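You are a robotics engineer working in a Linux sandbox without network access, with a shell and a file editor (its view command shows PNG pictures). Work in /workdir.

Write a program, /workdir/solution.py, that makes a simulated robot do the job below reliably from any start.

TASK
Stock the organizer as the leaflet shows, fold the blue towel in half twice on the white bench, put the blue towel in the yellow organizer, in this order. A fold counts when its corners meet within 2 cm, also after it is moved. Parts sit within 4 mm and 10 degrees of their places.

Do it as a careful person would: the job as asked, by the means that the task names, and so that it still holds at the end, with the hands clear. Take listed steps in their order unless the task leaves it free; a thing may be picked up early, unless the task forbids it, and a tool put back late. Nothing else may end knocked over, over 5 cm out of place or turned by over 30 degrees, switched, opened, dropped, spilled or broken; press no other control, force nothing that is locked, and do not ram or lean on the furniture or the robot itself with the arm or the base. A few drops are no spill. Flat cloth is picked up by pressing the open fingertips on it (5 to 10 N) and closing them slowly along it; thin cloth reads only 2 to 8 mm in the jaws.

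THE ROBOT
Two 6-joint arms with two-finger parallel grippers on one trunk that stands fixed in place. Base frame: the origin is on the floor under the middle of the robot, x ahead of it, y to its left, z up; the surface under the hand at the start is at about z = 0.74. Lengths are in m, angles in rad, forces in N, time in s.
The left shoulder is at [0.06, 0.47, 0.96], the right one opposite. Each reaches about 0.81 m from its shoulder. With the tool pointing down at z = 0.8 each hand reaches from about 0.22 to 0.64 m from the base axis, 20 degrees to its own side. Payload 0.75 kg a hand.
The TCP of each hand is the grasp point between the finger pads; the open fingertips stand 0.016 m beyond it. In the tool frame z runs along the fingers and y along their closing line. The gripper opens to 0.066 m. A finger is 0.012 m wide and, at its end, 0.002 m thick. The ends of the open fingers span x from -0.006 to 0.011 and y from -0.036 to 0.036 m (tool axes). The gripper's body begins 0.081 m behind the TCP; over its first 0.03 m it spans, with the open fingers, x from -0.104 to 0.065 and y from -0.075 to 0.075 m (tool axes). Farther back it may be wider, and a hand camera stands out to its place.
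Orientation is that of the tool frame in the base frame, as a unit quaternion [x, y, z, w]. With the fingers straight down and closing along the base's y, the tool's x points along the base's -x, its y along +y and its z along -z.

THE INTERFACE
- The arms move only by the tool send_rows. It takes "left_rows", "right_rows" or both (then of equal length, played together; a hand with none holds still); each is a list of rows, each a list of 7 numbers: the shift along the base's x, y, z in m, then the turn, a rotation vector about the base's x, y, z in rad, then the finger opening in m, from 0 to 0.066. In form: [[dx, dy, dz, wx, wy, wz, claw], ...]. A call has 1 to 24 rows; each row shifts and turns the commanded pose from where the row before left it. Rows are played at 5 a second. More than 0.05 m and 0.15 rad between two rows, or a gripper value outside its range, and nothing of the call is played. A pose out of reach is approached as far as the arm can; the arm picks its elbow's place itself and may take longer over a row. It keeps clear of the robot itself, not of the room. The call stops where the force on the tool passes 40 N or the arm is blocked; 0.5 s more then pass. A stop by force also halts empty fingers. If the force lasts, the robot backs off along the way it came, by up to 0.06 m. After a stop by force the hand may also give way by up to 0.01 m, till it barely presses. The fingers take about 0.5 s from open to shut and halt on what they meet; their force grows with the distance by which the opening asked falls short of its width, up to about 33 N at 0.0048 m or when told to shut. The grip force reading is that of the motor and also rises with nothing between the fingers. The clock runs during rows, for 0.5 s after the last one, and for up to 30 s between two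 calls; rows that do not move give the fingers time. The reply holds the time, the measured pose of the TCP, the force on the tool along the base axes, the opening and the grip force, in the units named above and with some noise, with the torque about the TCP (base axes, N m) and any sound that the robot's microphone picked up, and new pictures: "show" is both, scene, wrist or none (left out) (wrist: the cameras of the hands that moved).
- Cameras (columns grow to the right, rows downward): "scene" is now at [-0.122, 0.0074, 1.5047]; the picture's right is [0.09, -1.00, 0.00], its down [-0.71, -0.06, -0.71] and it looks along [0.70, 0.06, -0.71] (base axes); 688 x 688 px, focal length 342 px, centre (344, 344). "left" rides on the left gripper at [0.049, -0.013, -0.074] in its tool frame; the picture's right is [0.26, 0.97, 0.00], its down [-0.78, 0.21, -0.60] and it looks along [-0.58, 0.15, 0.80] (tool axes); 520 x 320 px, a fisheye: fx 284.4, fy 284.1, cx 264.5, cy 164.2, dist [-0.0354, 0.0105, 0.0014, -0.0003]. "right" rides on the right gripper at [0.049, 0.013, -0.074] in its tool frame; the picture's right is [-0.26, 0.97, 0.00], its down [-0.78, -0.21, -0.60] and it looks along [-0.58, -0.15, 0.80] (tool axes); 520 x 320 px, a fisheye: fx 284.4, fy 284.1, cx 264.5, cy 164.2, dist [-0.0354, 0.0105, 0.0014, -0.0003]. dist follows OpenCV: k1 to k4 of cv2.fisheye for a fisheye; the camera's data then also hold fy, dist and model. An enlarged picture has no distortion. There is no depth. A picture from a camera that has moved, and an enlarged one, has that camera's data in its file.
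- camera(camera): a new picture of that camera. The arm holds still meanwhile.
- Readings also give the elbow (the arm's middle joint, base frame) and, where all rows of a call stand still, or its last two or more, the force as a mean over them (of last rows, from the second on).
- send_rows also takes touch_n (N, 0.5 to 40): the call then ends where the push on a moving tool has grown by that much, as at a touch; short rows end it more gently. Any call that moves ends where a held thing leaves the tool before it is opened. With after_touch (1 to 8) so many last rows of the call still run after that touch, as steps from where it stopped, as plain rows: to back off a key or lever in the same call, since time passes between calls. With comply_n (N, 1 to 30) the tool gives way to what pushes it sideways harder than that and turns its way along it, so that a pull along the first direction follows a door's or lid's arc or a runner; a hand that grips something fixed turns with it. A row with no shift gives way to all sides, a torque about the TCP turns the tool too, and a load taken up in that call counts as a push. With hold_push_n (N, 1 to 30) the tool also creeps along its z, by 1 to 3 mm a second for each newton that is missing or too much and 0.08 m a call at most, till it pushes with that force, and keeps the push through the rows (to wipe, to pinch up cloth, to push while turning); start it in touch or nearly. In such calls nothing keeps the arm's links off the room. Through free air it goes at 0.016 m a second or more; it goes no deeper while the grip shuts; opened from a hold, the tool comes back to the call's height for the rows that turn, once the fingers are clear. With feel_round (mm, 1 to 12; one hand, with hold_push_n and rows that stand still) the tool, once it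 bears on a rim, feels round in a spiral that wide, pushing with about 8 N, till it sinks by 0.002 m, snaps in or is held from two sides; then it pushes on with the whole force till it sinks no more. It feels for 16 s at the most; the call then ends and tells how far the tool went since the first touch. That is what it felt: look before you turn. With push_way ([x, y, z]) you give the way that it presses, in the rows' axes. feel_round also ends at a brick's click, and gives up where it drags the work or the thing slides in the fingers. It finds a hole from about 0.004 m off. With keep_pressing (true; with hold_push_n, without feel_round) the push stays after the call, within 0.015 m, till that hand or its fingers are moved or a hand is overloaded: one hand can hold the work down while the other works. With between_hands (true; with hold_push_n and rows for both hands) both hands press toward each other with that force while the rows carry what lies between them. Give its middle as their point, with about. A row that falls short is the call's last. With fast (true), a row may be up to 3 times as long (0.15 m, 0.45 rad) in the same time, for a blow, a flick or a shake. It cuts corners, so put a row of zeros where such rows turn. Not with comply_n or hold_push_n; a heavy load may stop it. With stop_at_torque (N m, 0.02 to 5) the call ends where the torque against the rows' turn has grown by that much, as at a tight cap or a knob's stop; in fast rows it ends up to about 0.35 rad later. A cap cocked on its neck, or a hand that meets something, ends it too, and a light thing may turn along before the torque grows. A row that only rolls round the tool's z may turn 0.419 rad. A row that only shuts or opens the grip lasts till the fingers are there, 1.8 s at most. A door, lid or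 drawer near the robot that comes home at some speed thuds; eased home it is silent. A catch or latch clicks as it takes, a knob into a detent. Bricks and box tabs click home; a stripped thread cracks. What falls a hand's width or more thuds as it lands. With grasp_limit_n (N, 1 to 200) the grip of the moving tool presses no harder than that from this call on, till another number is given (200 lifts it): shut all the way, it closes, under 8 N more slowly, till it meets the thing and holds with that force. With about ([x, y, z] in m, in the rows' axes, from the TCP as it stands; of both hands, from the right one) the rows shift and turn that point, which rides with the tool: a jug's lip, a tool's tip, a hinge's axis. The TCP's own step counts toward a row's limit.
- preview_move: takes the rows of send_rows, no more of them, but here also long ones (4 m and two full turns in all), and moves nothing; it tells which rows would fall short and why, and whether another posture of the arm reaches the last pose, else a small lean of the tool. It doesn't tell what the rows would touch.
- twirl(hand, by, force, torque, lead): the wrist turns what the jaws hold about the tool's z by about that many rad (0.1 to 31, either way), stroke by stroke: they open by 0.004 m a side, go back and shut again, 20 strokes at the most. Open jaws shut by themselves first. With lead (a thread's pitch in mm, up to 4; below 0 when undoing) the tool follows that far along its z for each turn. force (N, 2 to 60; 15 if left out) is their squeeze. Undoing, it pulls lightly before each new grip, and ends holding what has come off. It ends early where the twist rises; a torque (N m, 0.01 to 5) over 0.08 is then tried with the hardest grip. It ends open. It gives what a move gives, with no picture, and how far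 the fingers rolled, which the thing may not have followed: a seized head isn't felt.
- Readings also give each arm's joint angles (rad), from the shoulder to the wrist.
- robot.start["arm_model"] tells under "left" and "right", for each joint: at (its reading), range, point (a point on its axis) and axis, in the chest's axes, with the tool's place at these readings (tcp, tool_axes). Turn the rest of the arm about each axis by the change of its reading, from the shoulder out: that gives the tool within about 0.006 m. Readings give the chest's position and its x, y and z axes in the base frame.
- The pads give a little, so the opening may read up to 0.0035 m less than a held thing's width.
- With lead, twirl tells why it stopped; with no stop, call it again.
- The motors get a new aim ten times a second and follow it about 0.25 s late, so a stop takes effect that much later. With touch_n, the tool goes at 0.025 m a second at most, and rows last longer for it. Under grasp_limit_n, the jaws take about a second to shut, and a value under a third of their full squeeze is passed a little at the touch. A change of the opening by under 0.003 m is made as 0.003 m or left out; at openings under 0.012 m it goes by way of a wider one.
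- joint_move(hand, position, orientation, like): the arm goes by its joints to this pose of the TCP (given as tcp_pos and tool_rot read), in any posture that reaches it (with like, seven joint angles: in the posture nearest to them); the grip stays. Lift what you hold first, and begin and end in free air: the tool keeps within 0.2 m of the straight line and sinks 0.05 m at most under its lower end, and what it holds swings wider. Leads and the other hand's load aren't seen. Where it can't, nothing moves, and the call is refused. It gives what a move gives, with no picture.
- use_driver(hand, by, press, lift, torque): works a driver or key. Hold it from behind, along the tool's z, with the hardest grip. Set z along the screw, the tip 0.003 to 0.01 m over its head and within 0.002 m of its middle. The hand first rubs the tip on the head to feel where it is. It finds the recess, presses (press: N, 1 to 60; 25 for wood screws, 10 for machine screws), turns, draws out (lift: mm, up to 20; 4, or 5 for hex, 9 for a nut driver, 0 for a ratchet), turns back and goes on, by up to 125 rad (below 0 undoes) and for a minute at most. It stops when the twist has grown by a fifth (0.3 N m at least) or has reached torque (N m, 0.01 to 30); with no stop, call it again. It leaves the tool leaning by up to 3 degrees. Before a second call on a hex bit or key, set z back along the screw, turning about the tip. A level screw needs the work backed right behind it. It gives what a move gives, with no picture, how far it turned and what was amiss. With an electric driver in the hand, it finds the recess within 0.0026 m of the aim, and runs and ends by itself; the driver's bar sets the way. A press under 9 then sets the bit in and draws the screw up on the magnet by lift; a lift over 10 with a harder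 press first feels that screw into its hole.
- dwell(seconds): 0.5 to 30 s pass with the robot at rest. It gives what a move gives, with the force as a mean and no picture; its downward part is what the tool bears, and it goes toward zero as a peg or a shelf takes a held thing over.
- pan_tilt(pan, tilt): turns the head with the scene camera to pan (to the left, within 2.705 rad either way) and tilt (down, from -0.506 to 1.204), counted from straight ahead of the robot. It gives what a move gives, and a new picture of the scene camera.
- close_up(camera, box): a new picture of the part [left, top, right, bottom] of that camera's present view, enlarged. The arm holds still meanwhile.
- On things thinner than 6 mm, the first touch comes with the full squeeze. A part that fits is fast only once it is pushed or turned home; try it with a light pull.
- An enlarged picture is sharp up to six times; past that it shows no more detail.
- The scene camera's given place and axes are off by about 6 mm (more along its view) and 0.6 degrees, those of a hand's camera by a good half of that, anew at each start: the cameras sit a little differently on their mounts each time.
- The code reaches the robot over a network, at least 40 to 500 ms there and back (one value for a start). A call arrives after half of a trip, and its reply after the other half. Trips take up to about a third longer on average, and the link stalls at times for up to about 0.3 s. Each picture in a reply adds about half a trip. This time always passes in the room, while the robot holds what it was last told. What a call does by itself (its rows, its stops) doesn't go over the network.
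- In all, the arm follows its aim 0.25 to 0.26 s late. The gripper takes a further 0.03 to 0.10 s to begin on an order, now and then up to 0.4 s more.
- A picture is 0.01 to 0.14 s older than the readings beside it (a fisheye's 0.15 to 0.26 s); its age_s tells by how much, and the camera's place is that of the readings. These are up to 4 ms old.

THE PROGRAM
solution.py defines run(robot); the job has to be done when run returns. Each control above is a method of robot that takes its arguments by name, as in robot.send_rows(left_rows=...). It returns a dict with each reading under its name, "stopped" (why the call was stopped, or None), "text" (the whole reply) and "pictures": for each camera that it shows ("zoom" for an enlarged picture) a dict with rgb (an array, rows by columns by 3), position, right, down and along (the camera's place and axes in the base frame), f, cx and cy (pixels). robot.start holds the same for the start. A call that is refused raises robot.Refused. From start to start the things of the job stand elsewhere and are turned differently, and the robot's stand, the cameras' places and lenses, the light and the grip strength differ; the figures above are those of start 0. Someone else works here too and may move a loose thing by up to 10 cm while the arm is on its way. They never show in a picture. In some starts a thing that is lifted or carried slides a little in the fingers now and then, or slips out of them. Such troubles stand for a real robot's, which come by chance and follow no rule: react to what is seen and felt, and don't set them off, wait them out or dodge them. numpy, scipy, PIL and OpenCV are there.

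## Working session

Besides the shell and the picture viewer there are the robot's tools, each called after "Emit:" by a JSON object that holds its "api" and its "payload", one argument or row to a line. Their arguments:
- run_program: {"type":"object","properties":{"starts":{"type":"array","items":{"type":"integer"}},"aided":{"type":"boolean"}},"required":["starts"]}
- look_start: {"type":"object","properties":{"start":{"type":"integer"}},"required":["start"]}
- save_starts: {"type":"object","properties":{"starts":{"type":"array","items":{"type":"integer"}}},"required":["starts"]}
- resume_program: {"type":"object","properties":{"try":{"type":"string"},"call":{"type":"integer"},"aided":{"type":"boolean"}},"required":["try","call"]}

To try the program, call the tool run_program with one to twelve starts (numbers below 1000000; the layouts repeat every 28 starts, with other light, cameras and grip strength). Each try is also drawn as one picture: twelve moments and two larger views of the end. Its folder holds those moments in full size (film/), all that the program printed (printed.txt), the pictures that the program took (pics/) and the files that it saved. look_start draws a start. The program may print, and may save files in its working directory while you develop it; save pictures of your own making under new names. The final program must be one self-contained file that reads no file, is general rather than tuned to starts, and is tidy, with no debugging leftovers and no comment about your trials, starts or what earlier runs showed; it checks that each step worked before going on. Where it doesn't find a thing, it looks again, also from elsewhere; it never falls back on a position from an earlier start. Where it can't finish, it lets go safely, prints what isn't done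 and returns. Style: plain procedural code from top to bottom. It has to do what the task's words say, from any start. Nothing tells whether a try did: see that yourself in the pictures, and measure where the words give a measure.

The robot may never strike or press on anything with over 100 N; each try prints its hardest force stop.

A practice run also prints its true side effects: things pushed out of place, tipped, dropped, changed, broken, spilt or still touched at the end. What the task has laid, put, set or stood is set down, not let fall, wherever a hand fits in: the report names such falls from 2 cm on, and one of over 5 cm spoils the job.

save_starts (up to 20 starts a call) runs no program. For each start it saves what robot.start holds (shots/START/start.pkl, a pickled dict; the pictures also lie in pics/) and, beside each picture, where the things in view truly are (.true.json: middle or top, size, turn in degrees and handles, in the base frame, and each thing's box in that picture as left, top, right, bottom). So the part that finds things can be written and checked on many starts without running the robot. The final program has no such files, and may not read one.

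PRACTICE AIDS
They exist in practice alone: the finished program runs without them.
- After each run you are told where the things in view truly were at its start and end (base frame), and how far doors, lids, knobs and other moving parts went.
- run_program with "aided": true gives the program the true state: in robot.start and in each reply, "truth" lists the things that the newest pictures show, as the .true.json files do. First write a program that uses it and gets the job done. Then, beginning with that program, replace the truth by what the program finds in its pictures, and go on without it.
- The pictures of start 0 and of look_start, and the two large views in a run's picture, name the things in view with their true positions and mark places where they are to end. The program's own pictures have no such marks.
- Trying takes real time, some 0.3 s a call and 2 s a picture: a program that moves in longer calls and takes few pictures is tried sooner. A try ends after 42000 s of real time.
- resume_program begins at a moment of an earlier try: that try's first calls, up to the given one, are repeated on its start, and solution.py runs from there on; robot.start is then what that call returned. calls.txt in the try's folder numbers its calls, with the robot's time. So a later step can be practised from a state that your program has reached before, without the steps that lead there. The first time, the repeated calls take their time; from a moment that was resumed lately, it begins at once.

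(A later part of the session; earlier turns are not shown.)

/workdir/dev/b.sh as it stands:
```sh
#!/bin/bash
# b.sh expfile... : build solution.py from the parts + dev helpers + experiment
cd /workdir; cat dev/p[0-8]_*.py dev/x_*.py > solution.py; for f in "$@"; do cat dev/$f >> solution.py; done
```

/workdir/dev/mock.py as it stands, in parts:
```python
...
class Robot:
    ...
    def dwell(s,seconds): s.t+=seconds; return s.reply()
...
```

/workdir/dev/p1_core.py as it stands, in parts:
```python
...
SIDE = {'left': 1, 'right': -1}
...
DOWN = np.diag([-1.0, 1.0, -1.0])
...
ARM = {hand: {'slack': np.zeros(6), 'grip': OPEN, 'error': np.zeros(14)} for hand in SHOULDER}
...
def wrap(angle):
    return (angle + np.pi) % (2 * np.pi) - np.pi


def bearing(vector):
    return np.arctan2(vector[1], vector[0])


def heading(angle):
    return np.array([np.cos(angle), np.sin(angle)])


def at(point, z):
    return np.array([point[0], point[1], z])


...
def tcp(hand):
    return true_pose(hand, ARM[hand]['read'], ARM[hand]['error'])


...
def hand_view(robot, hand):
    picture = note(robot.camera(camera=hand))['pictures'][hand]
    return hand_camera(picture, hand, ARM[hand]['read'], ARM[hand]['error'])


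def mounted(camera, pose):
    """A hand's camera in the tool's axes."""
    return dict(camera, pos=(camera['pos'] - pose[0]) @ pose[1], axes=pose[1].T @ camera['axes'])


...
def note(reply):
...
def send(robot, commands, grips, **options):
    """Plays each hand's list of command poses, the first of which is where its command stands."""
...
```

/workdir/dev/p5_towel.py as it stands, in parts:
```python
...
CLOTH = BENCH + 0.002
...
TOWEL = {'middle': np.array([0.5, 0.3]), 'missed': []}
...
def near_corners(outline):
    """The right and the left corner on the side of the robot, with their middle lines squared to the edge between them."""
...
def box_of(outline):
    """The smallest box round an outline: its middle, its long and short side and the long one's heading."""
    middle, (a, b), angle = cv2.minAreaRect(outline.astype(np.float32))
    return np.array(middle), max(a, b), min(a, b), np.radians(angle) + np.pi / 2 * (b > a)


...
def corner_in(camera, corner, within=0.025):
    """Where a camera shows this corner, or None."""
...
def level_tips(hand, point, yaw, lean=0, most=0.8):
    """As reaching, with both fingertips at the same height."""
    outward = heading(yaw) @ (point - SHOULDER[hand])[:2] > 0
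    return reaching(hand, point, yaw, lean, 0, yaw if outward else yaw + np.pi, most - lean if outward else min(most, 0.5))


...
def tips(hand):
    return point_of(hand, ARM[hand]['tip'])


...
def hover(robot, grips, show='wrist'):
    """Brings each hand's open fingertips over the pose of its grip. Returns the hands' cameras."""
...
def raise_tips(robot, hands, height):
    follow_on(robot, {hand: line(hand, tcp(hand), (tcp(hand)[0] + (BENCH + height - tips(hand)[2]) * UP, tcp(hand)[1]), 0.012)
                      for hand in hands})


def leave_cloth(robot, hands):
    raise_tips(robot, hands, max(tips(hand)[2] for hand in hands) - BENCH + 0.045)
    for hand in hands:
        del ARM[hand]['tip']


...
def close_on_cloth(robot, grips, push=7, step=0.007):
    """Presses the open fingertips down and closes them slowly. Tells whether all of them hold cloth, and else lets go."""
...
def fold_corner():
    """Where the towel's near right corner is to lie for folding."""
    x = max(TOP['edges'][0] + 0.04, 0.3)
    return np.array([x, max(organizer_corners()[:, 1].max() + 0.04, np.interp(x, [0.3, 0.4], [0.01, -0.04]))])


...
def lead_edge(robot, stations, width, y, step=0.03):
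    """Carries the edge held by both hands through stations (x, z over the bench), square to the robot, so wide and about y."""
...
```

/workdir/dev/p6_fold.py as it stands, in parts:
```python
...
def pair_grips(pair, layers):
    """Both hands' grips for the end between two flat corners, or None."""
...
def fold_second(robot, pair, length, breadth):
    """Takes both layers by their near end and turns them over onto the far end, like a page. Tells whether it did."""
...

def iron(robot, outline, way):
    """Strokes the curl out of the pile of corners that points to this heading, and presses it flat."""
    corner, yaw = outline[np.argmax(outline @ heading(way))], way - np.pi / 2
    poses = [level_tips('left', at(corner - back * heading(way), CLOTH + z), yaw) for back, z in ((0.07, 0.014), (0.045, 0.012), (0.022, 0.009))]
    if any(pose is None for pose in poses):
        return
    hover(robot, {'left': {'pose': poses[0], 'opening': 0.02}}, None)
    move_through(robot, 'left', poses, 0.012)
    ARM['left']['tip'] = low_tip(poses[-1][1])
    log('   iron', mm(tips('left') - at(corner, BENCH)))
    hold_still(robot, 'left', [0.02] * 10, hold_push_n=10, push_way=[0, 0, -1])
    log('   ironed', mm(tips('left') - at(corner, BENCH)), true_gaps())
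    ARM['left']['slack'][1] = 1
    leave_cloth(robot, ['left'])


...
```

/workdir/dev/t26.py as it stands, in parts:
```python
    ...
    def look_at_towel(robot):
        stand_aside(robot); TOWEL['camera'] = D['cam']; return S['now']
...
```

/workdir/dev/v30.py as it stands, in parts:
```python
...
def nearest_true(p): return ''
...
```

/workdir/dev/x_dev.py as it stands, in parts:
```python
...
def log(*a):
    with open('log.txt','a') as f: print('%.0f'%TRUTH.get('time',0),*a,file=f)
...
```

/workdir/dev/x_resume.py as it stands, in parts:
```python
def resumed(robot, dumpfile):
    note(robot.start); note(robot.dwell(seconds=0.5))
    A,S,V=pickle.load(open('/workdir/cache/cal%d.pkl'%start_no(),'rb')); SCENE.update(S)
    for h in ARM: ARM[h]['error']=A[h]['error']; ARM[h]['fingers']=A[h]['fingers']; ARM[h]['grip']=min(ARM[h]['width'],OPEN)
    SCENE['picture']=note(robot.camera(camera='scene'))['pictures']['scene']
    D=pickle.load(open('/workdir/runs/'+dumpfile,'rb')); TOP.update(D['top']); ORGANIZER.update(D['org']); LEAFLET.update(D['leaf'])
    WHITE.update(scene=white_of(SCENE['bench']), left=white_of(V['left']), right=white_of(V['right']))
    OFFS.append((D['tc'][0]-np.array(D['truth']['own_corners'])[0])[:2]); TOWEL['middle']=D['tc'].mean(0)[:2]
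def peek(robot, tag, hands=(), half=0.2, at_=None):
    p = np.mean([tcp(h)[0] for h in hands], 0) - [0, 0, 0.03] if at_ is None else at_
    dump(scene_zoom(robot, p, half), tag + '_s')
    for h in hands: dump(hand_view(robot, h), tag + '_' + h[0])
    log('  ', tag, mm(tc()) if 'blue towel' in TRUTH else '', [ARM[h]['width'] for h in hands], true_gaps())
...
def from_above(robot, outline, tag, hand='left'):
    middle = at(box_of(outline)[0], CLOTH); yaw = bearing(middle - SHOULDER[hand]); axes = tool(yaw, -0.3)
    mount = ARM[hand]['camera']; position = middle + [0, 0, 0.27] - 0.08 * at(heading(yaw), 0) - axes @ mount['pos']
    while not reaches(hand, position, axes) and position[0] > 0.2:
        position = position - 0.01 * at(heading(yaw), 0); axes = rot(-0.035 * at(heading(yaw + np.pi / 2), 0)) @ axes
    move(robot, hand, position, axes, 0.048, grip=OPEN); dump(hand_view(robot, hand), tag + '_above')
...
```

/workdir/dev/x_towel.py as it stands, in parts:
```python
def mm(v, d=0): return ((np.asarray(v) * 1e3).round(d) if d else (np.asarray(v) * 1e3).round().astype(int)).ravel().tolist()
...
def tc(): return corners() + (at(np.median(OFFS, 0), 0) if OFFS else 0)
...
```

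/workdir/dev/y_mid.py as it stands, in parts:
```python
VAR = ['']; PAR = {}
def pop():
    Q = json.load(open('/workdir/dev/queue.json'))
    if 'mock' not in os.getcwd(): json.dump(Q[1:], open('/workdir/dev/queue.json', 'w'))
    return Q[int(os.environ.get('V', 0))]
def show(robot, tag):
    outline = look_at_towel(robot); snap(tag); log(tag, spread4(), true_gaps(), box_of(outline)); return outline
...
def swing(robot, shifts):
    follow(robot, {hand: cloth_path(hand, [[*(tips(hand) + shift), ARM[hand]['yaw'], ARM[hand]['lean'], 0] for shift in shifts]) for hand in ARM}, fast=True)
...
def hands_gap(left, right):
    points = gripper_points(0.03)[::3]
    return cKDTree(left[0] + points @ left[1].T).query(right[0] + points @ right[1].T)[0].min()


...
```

Emit:
{"api": "resume_program", "payload": {
  "try": "066_start0",
  "call": 99,
  "aided": true
}}

```text
start 0: the program ran to its end; ended at 260 s after 32 calls; force stops 0; side effects: none; picture: runs/071_start0/film.png
truly, at the start (base frame, m): yellow organizer middle [0.462, 0.026, 0.755], turned -81.0 degrees; brass pipe nipple middle [0.318, -0.196, 0.759], turned -177.0 degrees; brass pipe nipple middle [0.632, -0.241, 0.765], turned 127.0 degrees; brass pipe nipple middle [0.553, -0.187, 0.772], turned 106.0 degrees; brass pipe nipple middle [0.576, -0.286, 0.778], turned -31.0 degrees; brass pipe nipple middle [0.661, -0.173, 0.784], turned -54.0 degrees; brass pipe nipple middle [0.438, -0.279, 0.791], turned -87.0 degrees; black pipe nipple middle [0.552, -0.35, 0.759], turned -84.0 degrees; black pipe nipple middle [0.343, -0.355, 0.765], turned -179.0 degrees; black pipe nipple middle [0.451, -0.177, 0.772], turned -65.0 degrees; black pipe nipple middle [0.296, -0.277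, 0.778], turned 66.0 degrees; black pipe nipple middle [0.35, -0.257, 0.784], turned 119.0 degrees; black pipe nipple middle [0.504, -0.215, 0.791], turned 176.0 degrees; blue towel middle [0.475, 0.37, 0.755], its own corners [[0.439, 0.372, 0.741], [0.402, 0.289, 0.764], [0.508, 0.244, 0.741], [0.585, 0.468, 0.741]], 36% lying open; white bench top [0.595, 0.215, 0.74], turned -90.0 degrees; yellow organizer top [0.516, 0.034, 0.744], turned -81.0 degrees
truly, at the end (base frame, m): yellow organizer middle [0.509, -0.238, 0.755], turned -81.0 degrees; brass pipe nipple middle [0.318, -0.196, 0.759], turned -177.0 degrees; brass pipe nipple middle [0.654, -0.355, 0.765], turned 128.0 degrees; brass pipe nipple middle [0.58, -0.367, 0.772], turned 111.0 degrees; brass pipe nipple middle [0.601, -0.364, 0.778], turned -8.0 degrees; brass pipe nipple middle [0.694, -0.348, 0.784], turned -63.0 degrees; brass pipe nipple middle [0.456, -0.387, 0.791], turned -92.0 degrees; black pipe nipple middle [0.557, -0.373, 0.759], turned -83.0 degrees; black pipe nipple middle [0.341, -0.359, 0.765], turned 176.0 degrees; black pipe nipple middle [0.485, -0.386, 0.772], turned -69.0 degrees; black pipe nipple middle [0.296, -0.277, 0.778], turned 66.0 degrees; black pipe nipple middle [0.374, -0.403, 0.784], turned 113.0 degrees; black pipe nipple middle [0.532, -0.378, 0.791], turned 171.0 degrees; blue towel middle [0.333, 0.12, 0.748], its own corners [[0.428, 0.211, 0.744], [0.318, 0.198, 0.741], [0.332, 0.197, 0.741], [0.418, 0.216, 0.741]], 31% lying open; white bench top [0.595, 0.215, 0.74], turned -90.0 degrees; yellow organizer top [0.564, -0.229, 0.744], turned -81.0 degrees
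```

```bash
cd /workdir; cat runs/071_start0/log.txt; python3 dev/mm.py 071 4 420 0:mid_l 0:closed_l 0:closed_r 0:closed_s 0:hang_s 0:hang_l 0:landed_s 0:F2_above
```

```text
215 VARIANT a:way=1
224    over left ([-2, 10], 'c2[4,-11,-1]')
224    over right ([0, 11], 'c2[17,140,-1]')
224 gap [62] [304] [166]
231     down ([0, 1, -2], [-1, -3, -1]) ([2, 2, 0], [7, -5, 0])
236     closed ('left', 0.0035, 'c1[-121,33,-1]') ('right', 0.0077, 'c1[-121,129,-1]')
236    closed [590, 178, 743, 323, 190, 742, 317, 186, 741, 580, 180, 741] [0.0035, 0.0077] 1-2[6,4,1] 0-3[10,-2,2]
236 span [0, 96, 0]
244    hang [395, 204, 816, 311, 182, 815, 338, 171, 813, 371, 203, 815] [0.0035, 0.0075] 3-1[60,21,0] 0-2[57,33,3] 1-2[-27,11,2] 3-2[33,32,2] 0-3[24,1,1]
244 tips [353, 163, 915] [353, 56, 914]
246    landed [485, 197, 745, 387, 187, 741, 404, 181, 745, 473, 204, 741] [0.0035, 0.002] 2-1[17,-6,4] 0-3[12,-7,4]
246 tips [347, 172, 764] [348, 52, 770]
256 TOP 0 F2 0.31 [440, 206, 744, 330, 193, 741, 344, 192, 741, 430, 211, 741]
256 F2 MAX 110 2-1[14,-1,0] 0-3[10,-5,3] (array([0.3554, 0.1181]), 0.18975140154361725, 0.16717380285263062, np.float64(0.12690269689990769))
```

View /workdir/view/a.png

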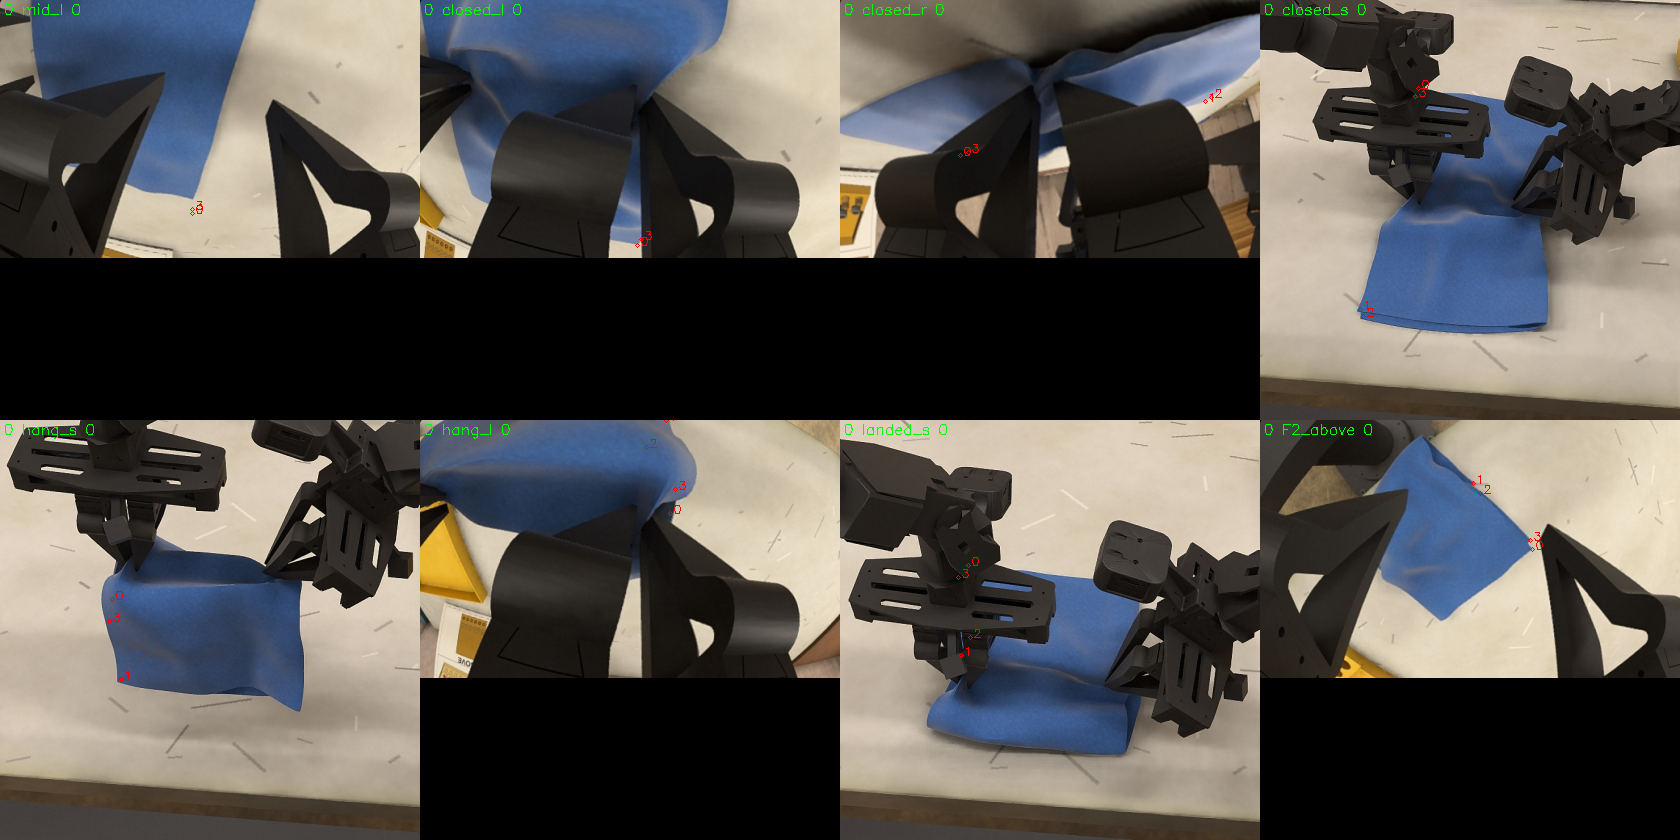

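```bash
cd /workdir; cat > dev/e36.py <<'EOF'

def across(hand, point, ahead, lean, opening):
    yaw = bearing(ahead) - SIDE[hand] * np.pi / 2
    pose = level_tips(hand, at(point, CLOTH + 0.001), yaw, lean, 0.95)
    return {hand: {'pose': pose, 'yaw': yaw, 'lean': np.arcsin(pose[1][:2, 2] @ heading(yaw)), 'opening': opening, 'drift': (0, 0)}}
def fold_mid2(robot, outline, way):
    pair = near_corners(outline); _, length, breadth, angle = box_of(outline); ahead = heading(wrap(2 * angle) / 2); length -= 0.002
    along = np.array([-ahead[1], ahead[0]])
    for hand, camera in hover(robot, pair_grips(pair, 2)).items():
        seen = corner_in(camera, pair[hand]); log('   over', hand, seen is not None and (mm(seen - pair[hand]['point']), nearest_true(at(seen, CLOTH))))
        if seen is not None: pair[hand]['point'] = seen
    right = across('right', pair['right']['point'] + length / 2 * ahead + PAR.get('ri', 0.014) * along, ahead, PAR.get('rl', 0.72), PAR.get('ro', 0.04))
    left = across('left', pair['left']['point'] + length / 2 * ahead - PAR.get('li', 0.016) * along, ahead, PAR.get('ll', 0.2), PAR.get('lo', 0.066))
    log('gap', mm(hands_gap(left['left']['pose'], right['right']['pose'])), mm(length), mm(breadth), mm(tc()))
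    hover(robot, {**left, **right})
    if not close_on_cloth(robot, right, PAR.get('push', 10), 0.006): return False
    peek(robot, 'r0', ['left'])
    raise_tips(robot, ['right'], PAR.get('rz', 0.035))
    peek(robot, 'r1', list(ARM))
    if not close_on_cloth(robot, left, PAR.get('lp', 6), 0.008): return False
    peek(robot, 'closed', list(ARM))
    width = breadth - 0.03 + PAR.get('dw', 0.006); log('span', mm(tips('left') - tips('right')))
    y = (tips('left') + tips('right'))[1] / 2; x = fold_corner()[0] + 0.055 if way > 0 else fold_corner()[0] + 0.13
    lead_edge(robot, [((tips('left')[0] + x) / 2, length / 2 - 0.04), (x, length / 2 + 0.022)], width, y, 0.03)
    lead_edge(robot, [(x, length / 2 + 0.022)], width, y, 0.3)
    note(robot.dwell(seconds=2)); peek(robot, 'hang', list(ARM), at_=np.array([x, y, 0.83]), half=0.18); log('tips', mm(tips('left')), mm(tips('right')))
    swing(robot, np.array([[0.12, 0, 0], [0.08, 0, -0.07], [0.02, 0, -0.14], [-0.01, 0, -0.16]]) * [way, 1, length / 0.333])
    peek(robot, 'landed', list(ARM), at_=np.array([x + 0.05 * way, y, 0.76]), half=0.18); log('tips', mm(tips('left')), mm(tips('right')))
    lead_edge(robot, [(x - 0.025 * way, 0.012), (x - 0.05 * way, 0.008)], width, y, 0.015)
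    shift = at([-0.012 * way, 0], 0.004)
    send(robot, {hand: [(share * shift, DOWN) for share in (0, 0.2, 0.6, 1, 1)] for hand in ARM}, {hand: [0.012, 0.035, 0.05, 0.05] for hand in ARM})
    leave_cloth(robot, list(ARM)); TOWEL['middle'] = np.array([x + 0.05 * way, y])
    return True
def run(robot):
    v = VAR[0] = pop(); resumed(robot, '066_start0/top00.pkl'); log('VARIANT', v); PAR.update(eval('dict(%s)' % v.split(':')[1]))
    for h in ARM: ARM[h]['camera'] = mounted(hand_view(robot, h), tcp(h))
    if fold_mid2(robot, look_at_towel(robot), PAR.get('way', 1)):
        outline = show(robot, 'F2'); from_above(robot, outline, "F2")
EOF
echo '["a:way=1"]' > dev/queue.json
dev/b.sh y_mid.py e36.py t26.py; T=1 V=0 python3 dev/mock.py 0 2>&1 | tail -5; cat /tmp/mock/999_start0/log.txt | grep -i gap; dev/b.sh y_mid.py e36.py
```

```text
mock ok: calls 40 sim s 44 pics 22
4       PATHGAP [28] [310, 170, 795] [310, 47, 795]
8 gap [46] [295] [167] [449, 368, 741, 412, 285, 764, 518, 240, 741, 595, 464, 741]
```

Emit:
{"api": "resume_program", "payload": {
  "try": "066_start0",
  "call": 99,
  "aided": true
}}

```text
start 0: the program ran to its end; ended at 273 s after 42 calls; force stops 0; side effects: none; picture: runs/072_start0/film.png
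truly, at the start (base frame, m): yellow organizer middle [0.462, 0.026, 0.755], turned -81.0 degrees; brass pipe nipple middle [0.318, -0.196, 0.759], turned -177.0 degrees; brass pipe nipple middle [0.632, -0.241, 0.765], turned 127.0 degrees; brass pipe nipple middle [0.553, -0.187, 0.772], turned 106.0 degrees; brass pipe nipple middle [0.576, -0.286, 0.778], turned -31.0 degrees; brass pipe nipple middle [0.661, -0.173, 0.784], turned -54.0 degrees; brass pipe nipple middle [0.438, -0.279, 0.791], turned -87.0 degrees; black pipe nipple middle [0.552, -0.35, 0.759], turned -84.0 degrees; black pipe nipple middle [0.343, -0.355, 0.765], turned -179.0 degrees; black pipe nipple middle [0.451, -0.177, 0.772], turned -65.0 degrees; black pipe nipple middle [0.296, -0.277, 0.778], turned 66.0 degrees; black pipe nipple middle [0.35, -0.257, 0.784], turned 119.0 degrees; black pipe nipple middle [0.504, -0.215, 0.791], turned 176.0 degrees; blue towel middle [0.475, 0.37, 0.755], its own corners [[0.439, 0.372, 0.741], [0.402, 0.289, 0.764], [0.508, 0.244, 0.741], [0.585, 0.468, 0.741]], 36% lying open; white bench top [0.595, 0.215, 0.74], turned -90.0 degrees; yellow organizer top [0.516, 0.034, 0.744], turned -81.0 degrees
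truly, at the end (base frame, m): yellow organizer middle [0.509, -0.238, 0.755], turned -81.0 degrees; brass pipe nipple middle [0.318, -0.196, 0.759], turned -177.0 degrees; brass pipe nipple middle [0.654, -0.355, 0.765], turned 128.0 degrees; brass pipe nipple middle [0.58, -0.367, 0.772], turned 111.0 degrees; brass pipe nipple middle [0.601, -0.364, 0.778], turned -8.0 degrees; brass pipe nipple middle [0.694, -0.348, 0.784], turned -63.0 degrees; brass pipe nipple middle [0.456, -0.387, 0.791], turned -92.0 degrees; black pipe nipple middle [0.557, -0.373, 0.759], turned -83.0 degrees; black pipe nipple middle [0.341, -0.359, 0.765], turned 176.0 degrees; black pipe nipple middle [0.485, -0.386, 0.772], turned -69.0 degrees; black pipe nipple middle [0.296, -0.277, 0.778], turned 66.0 degrees; black pipe nipple middle [0.374, -0.403, 0.784], turned 113.0 degrees; black pipe nipple middle [0.532, -0.378, 0.791], turned 171.0 degrees; blue towel middle [0.352, 0.069, 0.751], its own corners [[0.39, 0.208, 0.741], [0.377, 0.168, 0.741], [0.346, -0.024, 0.741], [0.391, 0.08, 0.741]], 34% lying open; white bench top [0.595, 0.215, 0.74], turned -90.0 degrees; yellow organizer top [0.564, -0.229, 0.744], turned -81.0 degrees
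```

```bash
cd /workdir; cat runs/072_start0/log.txt; python3 dev/mm.py 072 4 420 0:r0_l 0:r1_l 0:r1_s 0:closed_l 0:hang_s 0:hang_l 0:landed_s 0:F2_above
```

```text
215 VARIANT a:way=1
224    over left ([0, 2], 'c2[2,-3,-1]')
224    over right ([0, 11], 'c2[17,141,-1]')
224 gap [27] [304] [166] [602, 177, 743, 313, 209, 742, 305, 202, 741, 598, 177, 741]
230     down ([2, 3, 0], [16, -11, 0])
235     closed ('right', 0.0085, 'c1[-131,129,-1]')
235    r0 [601, 172, 743, 313, 189, 742, 307, 186, 741, 598, 173, 741] [0.066] 1-2[6,3,1] 0-3[3,-1,2]
238    r1 [591, 170, 743, 313, 180, 742, 307, 176, 741, 589, 172, 741] [0.066, 0.0018] 1-2[6,4,1] 0-3[2,-2,2]
241     down ([1, 0, -1], [-12, -4, 3])
248     closed ('left', 0.01, 'c0[103,26,-2]')
248    closed [558, 198, 742, 330, 191, 742, 319, 183, 741, 569, 186, 742] [0.01, 0.0018] 3-0[11,-12,0] 1-2[11,8,1]
248 span [14, 115, -18]
255    hang [361, 193, 813, 322, 148, 795, 306, 21, 741, 403, 57, 741] [0.01, 0.0018] 0-1[39,45,18]
255 tips [349, 178, 915] [349, 49, 921]
258    landed [433, 207, 741, 418, 165, 741, 365, -22, 741, 411, 76, 741] [0.01, 0.0018] 1-0[-15,-42,0]
258 tips [347, 181, 778] [345, 51, 777]
268 TOP 0 F2 0.34 [400, 204, 741, 387, 164, 741, 356, -28, 741, 401, 76, 741]
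268 F2 MAX 236 1-0[-13,-40,0] (array([0.3667, 0.071 ]), 0.260952353477478, 0.16979347169399261, np.float64(2.001064155938178))
```

View /workdir/view/a.png

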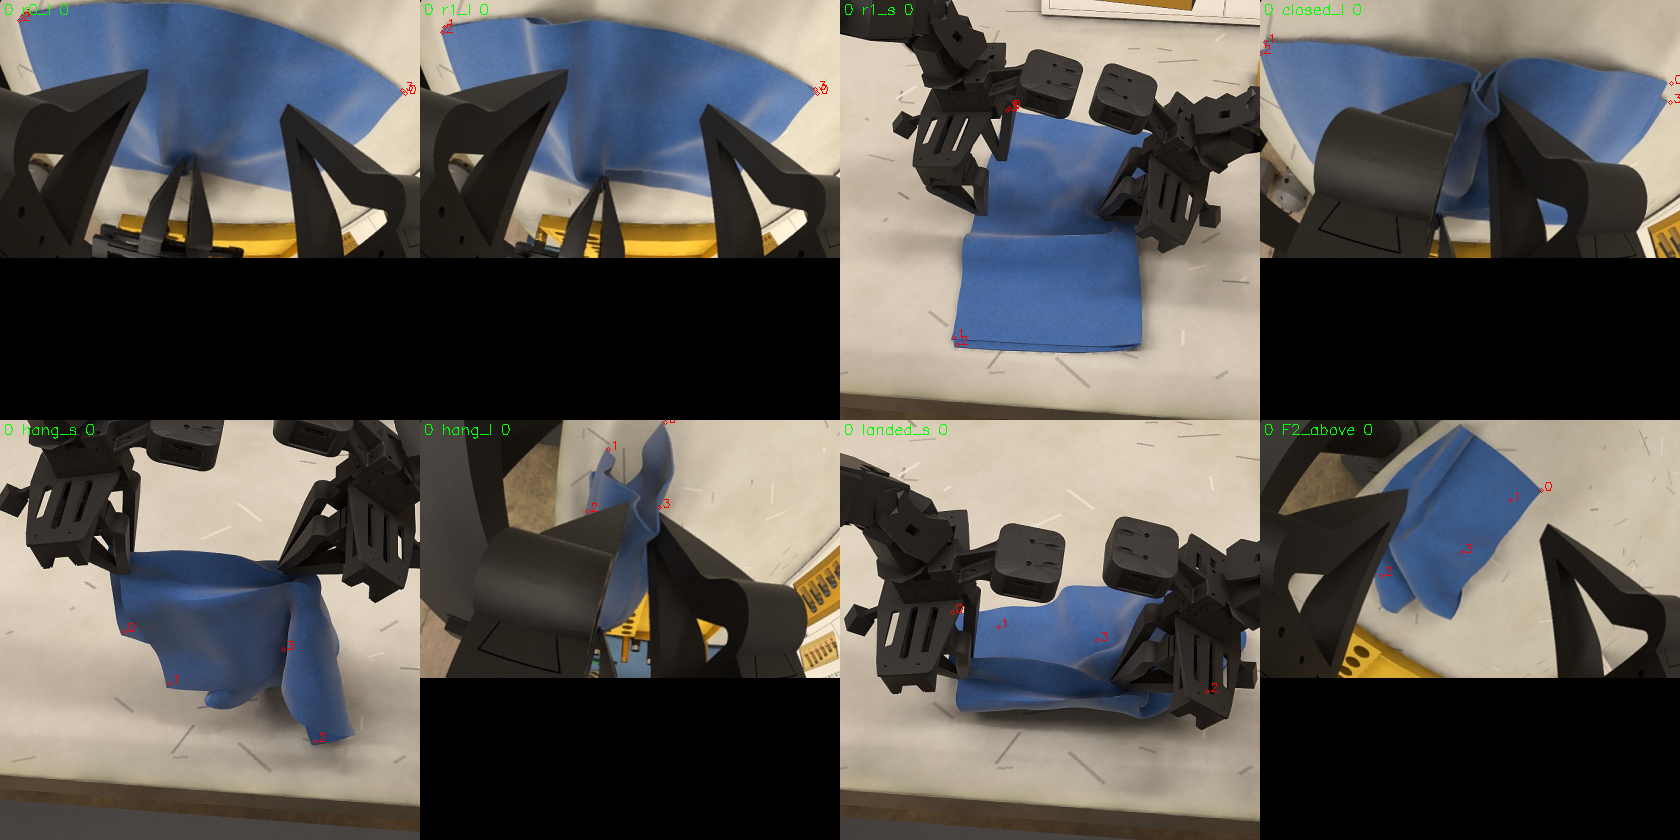

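```bash
cd /workdir
sed -i 's/^def iron(robot, outline, way):/def iron(robot, outline, way, seconds=2):/; s/    hold_still(robot, .left., \[0.02\] \* 10, hold_push_n=10, push_way=\[0, 0, -1\])/    hold_still(robot, "left", [0.02] * 8, hold_push_n=10, push_way=[0, 0, -1], keep_pressing=True)\n    note(robot.dwell(seconds=seconds))/' dev/p6_fold.py
grep -n "def iron" -A16 dev/p6_fold.py | tail -8; grep -n "def hold_still" -A6 dev/p1_core.py; grep -n "^def send" -A32 dev/p1_core.py
cat > dev/e37.py <<'EOF'

def run(robot):
    v = VAR[0] = pop(); resumed(robot, '066_start0/top00.pkl'); log('VARIANT', v); PAR.update(eval('dict(%s)' % v.split(':')[1]))
    for h in ARM: ARM[h]['camera'] = mounted(hand_view(robot, h), tcp(h))
    outline = look_at_towel(robot)
    if fold_second(robot, near_corners(outline), 0.297, box_of(outline)[2] - 0.003):
        outline = show(robot, 'F2'); from_above(robot, outline, "F2")
        note(robot.dwell(seconds=15)); outline = show(robot, 'wait')
        for s in (1, 20):
            iron(robot, outline, np.pi / 4, s); outline = show(robot, 'iron%d' % s)
        from_above(robot, outline, "F3")
EOF
echo '["a:way=1"]' > dev/queue.json
dev/b.sh y_mid.py e37.py t26.py; T=1 V=0 python3 dev/mock.py 0 2>&1 | tail -5; dev/b.sh y_mid.py e37.py
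```

```text
160-    log('   iron', mm(tips('left') - at(corner, BENCH)))
161-    hold_still(robot, "left", [0.02] * 8, hold_push_n=10, push_way=[0, 0, -1], keep_pressing=True)
162-    note(robot.dwell(seconds=seconds))
163-    log('   ironed', mm(tips('left') - at(corner, BENCH)), true_gaps())
164-    ARM['left']['slack'][1] = 1
165-    leave_cloth(robot, ['left'])
166-
167-
311:def hold_still(robot, hand, grips, **options):
312-    """Rows that move only the fingers."""
313-    still = [ARM[hand]['read']] * (len(grips) + 1)
314-    return send(robot, {hand: still}, {hand: grips}, **options)
315-
316-
317-def parked(hand):
255:def send(robot, commands, grips, **options):
256-    """Plays each hand's list of command poses, the first of which is where its command stands."""
257-    rows = {hand: [] for hand in commands}
258-    for k in range(1, len(next(iter(commands.values())))):
259-        steps = {hand: np.r_[poses[k][0] - poses[k - 1][0], turn_between(poses[k - 1][1], poses[k][1])]
260-                 for hand, poses in commands.items()}
261-        parts = int(max(max(norm(s[:3]) / 0.049, norm(s[3:]) / 0.147) for s in steps.values()) / (3 if 'fast' in options else 1)) + 1
262-        for hand, step in steps.items():
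263-            rows[hand] += [[*map(float, step / parts), float(grips[hand][k - 1])]] * parts
264-    count = len(next(iter(rows.values())))
265-    for first in range(0, count, 24):
266-        asked = {hand + '_rows': rows[hand][first:first + 24] for hand in rows}
267-        asked.update({name: value for name, value in options.items() if name != 'show' or first + 24 >= count})
268-        reply = note(robot.send_rows(**asked))
269-        for hand in rows:
270-            ARM[hand]['grip'] = asked[hand + '_rows'][-1][6]
271-        if reply['stopped']:
272-            break
273-    return reply
274-
275-
276-def follow(robot, paths, grip=None, **options):
277-    """Moves each hand through its true poses, with the command leading the joints by their friction."""
278-    count = max(map(len, paths.values()))
279-    commands, grips = {}, {}
280-    for hand, path in paths.items():
281-        arm = ARM[hand]
282-        q = inverse(hand, *arm['read'])
283-        commands[hand] = [forward(hand, q + lead(q, arm['slack']))]
284-        for pose in path + path[-1:] * (count - len(path)):
285-            before, q = q, read_joints(hand, pose)
286-            arm['slack'] = np.clip(arm['slack'] + (q - before) / 0.0015, -1, 1)
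287-            commands[hand].append(forward(hand, q + lead(q, arm['slack'])))
mock ok: calls 43 sim s 104 pics 14
```

Emit:
{"api": "resume_program", "payload": {
  "try": "066_start0",
  "call": 99,
  "aided": true
}}

```text
start 0: the program ran to its end; ended at 329 s after 48 calls; force stops 0; side effects: none; picture: runs/073_start0/film.png
truly, at the start (base frame, m): yellow organizer middle [0.462, 0.026, 0.755], turned -81.0 degrees; brass pipe nipple middle [0.318, -0.196, 0.759], turned -177.0 degrees; brass pipe nipple middle [0.632, -0.241, 0.765], turned 127.0 degrees; brass pipe nipple middle [0.553, -0.187, 0.772], turned 106.0 degrees; brass pipe nipple middle [0.576, -0.286, 0.778], turned -31.0 degrees; brass pipe nipple middle [0.661, -0.173, 0.784], turned -54.0 degrees; brass pipe nipple middle [0.438, -0.279, 0.791], turned -87.0 degrees; black pipe nipple middle [0.552, -0.35, 0.759], turned -84.0 degrees; black pipe nipple middle [0.343, -0.355, 0.765], turned -179.0 degrees; black pipe nipple middle [0.451, -0.177, 0.772], turned -65.0 degrees; black pipe nipple middle [0.296, -0.277, 0.778], turned 66.0 degrees; black pipe nipple middle [0.35, -0.257, 0.784], turned 119.0 degrees; black pipe nipple middle [0.504, -0.215, 0.791], turned 176.0 degrees; blue towel middle [0.475, 0.37, 0.755], its own corners [[0.439, 0.372, 0.741], [0.402, 0.289, 0.764], [0.508, 0.244, 0.741], [0.585, 0.468, 0.741]], 36% lying open; white bench top [0.595, 0.215, 0.74], turned -90.0 degrees; yellow organizer top [0.516, 0.034, 0.744], turned -81.0 degrees
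truly, at the end (base frame, m): yellow organizer middle [0.509, -0.238, 0.755], turned -81.0 degrees; brass pipe nipple middle [0.318, -0.196, 0.759], turned -177.0 degrees; brass pipe nipple middle [0.654, -0.355, 0.765], turned 128.0 degrees; brass pipe nipple middle [0.58, -0.367, 0.772], turned 111.0 degrees; brass pipe nipple middle [0.601, -0.364, 0.778], turned -8.0 degrees; brass pipe nipple middle [0.694, -0.348, 0.784], turned -63.0 degrees; brass pipe nipple middle [0.456, -0.387, 0.791], turned -92.0 degrees; black pipe nipple middle [0.557, -0.373, 0.759], turned -83.0 degrees; black pipe nipple middle [0.341, -0.359, 0.765], turned 176.0 degrees; black pipe nipple middle [0.485, -0.386, 0.772], turned -69.0 degrees; black pipe nipple middle [0.296, -0.277, 0.778], turned 66.0 degrees; black pipe nipple middle [0.374, -0.403, 0.784], turned 113.0 degrees; black pipe nipple middle [0.532, -0.378, 0.791], turned 171.0 degrees; blue towel middle [0.415, 0.117, 0.745], its own corners [[0.496, 0.184, 0.743], [0.497, 0.187, 0.744], [0.49, 0.182, 0.746], [0.492, 0.185, 0.741]], 26% lying open; white bench top [0.595, 0.215, 0.74], turned -90.0 degrees; yellow organizer top [0.564, -0.229, 0.744], turned -81.0 degrees
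```

```bash
cd /workdir; grep -v TOP runs/073_start0/log.txt; python3 dev/mm.py 073 3 520 0:held_l 0:near_l 0:low2_l 0:low2_s 0:F2_above 0:F3_above
```

```text
215 VARIANT a:way=1
224    over left ([-2, 8], 'c2[4,-9,-1]')
224    over right ([0, 12], 'c2[16,140,-1]')
227     down ([2, 0, -2], [-8, -2, -3]) ([3, 3, -2], [2, -3, -3])
231     closed ('left', 0.003, 'c2[1,7,7]') ('right', 0.0065, 'c2[7,107,13]')
233    far end [497, 185, -152] 39.5 c3[-2,1,-1]
233       held [-242,-30,86] [-230,-129,80] | [2,0,3] [-240,-10,108] [-244,-24,94] [-2,1,1]
238    corner ([-1, -1], 'c3[-1,2,-1]')
240       low2 [-26,-22,16] [-28,-122,15] | [3,1,3] [-14,1,32] [-23,-14,23] [-1,1,1]
252 F2 MAX 10 1-0[1,3,1] 2-0[-6,-4,3] 2-1[-7,-7,2] 0-3[4,-1,2] 1-3[5,2,3] 2-3[-2,-5,5] (array([0.4246, 0.1137]), 0.17003095149993896, 0.15492551028728485, np.float64(1.462823520403705))
274 wait MAX 10 1-0[1,3,1] 2-0[-6,-4,3] 2-1[-7,-7,2] 0-3[4,-1,2] 1-3[5,2,3] 2-3[-2,-5,5] (array([0.4247, 0.1138]), 0.1698753535747528, 0.15486277639865875, np.float64(1.4641104930004858))
281    iron [-16, -13, 9]
285    ironed [-12, -15, 3] 1-0[1,2,1] 2-0[-6,-4,2] 2-1[-7,-6,1] 0-3[4,0,1] 1-3[5,2,2] 2-3[-2,-4,3]
290 iron1 MAX 9 1-0[1,3,1] 2-0[-6,-3,3] 2-1[-7,-6,2] 0-3[4,-1,2] 1-3[5,2,3] 2-3[-2,-4,5] (array([0.4268, 0.1131]), 0.17036773264408112, 0.15447215735912323, np.float64(1.4420989339587629))
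297    iron [-15, -16, 10]
320    ironed [-10, -19, 3] 1-0[0,3,1] 2-0[-7,-4,2] 2-1[-7,-7,1] 0-3[5,-1,1] 1-3[5,2,2] 2-3[-2,-5,3]
325 iron20 MAX 8 1-0[1,3,1] 2-0[-6,-2,3] 2-1[-7,-5,2] 0-3[4,-1,2] 1-3[5,2,3] 2-3[-2,-3,5] (array([0.4296, 0.1117]), 0.17026327550411224, 0.154631108045578, np.float64(1.4043253228473516))
```

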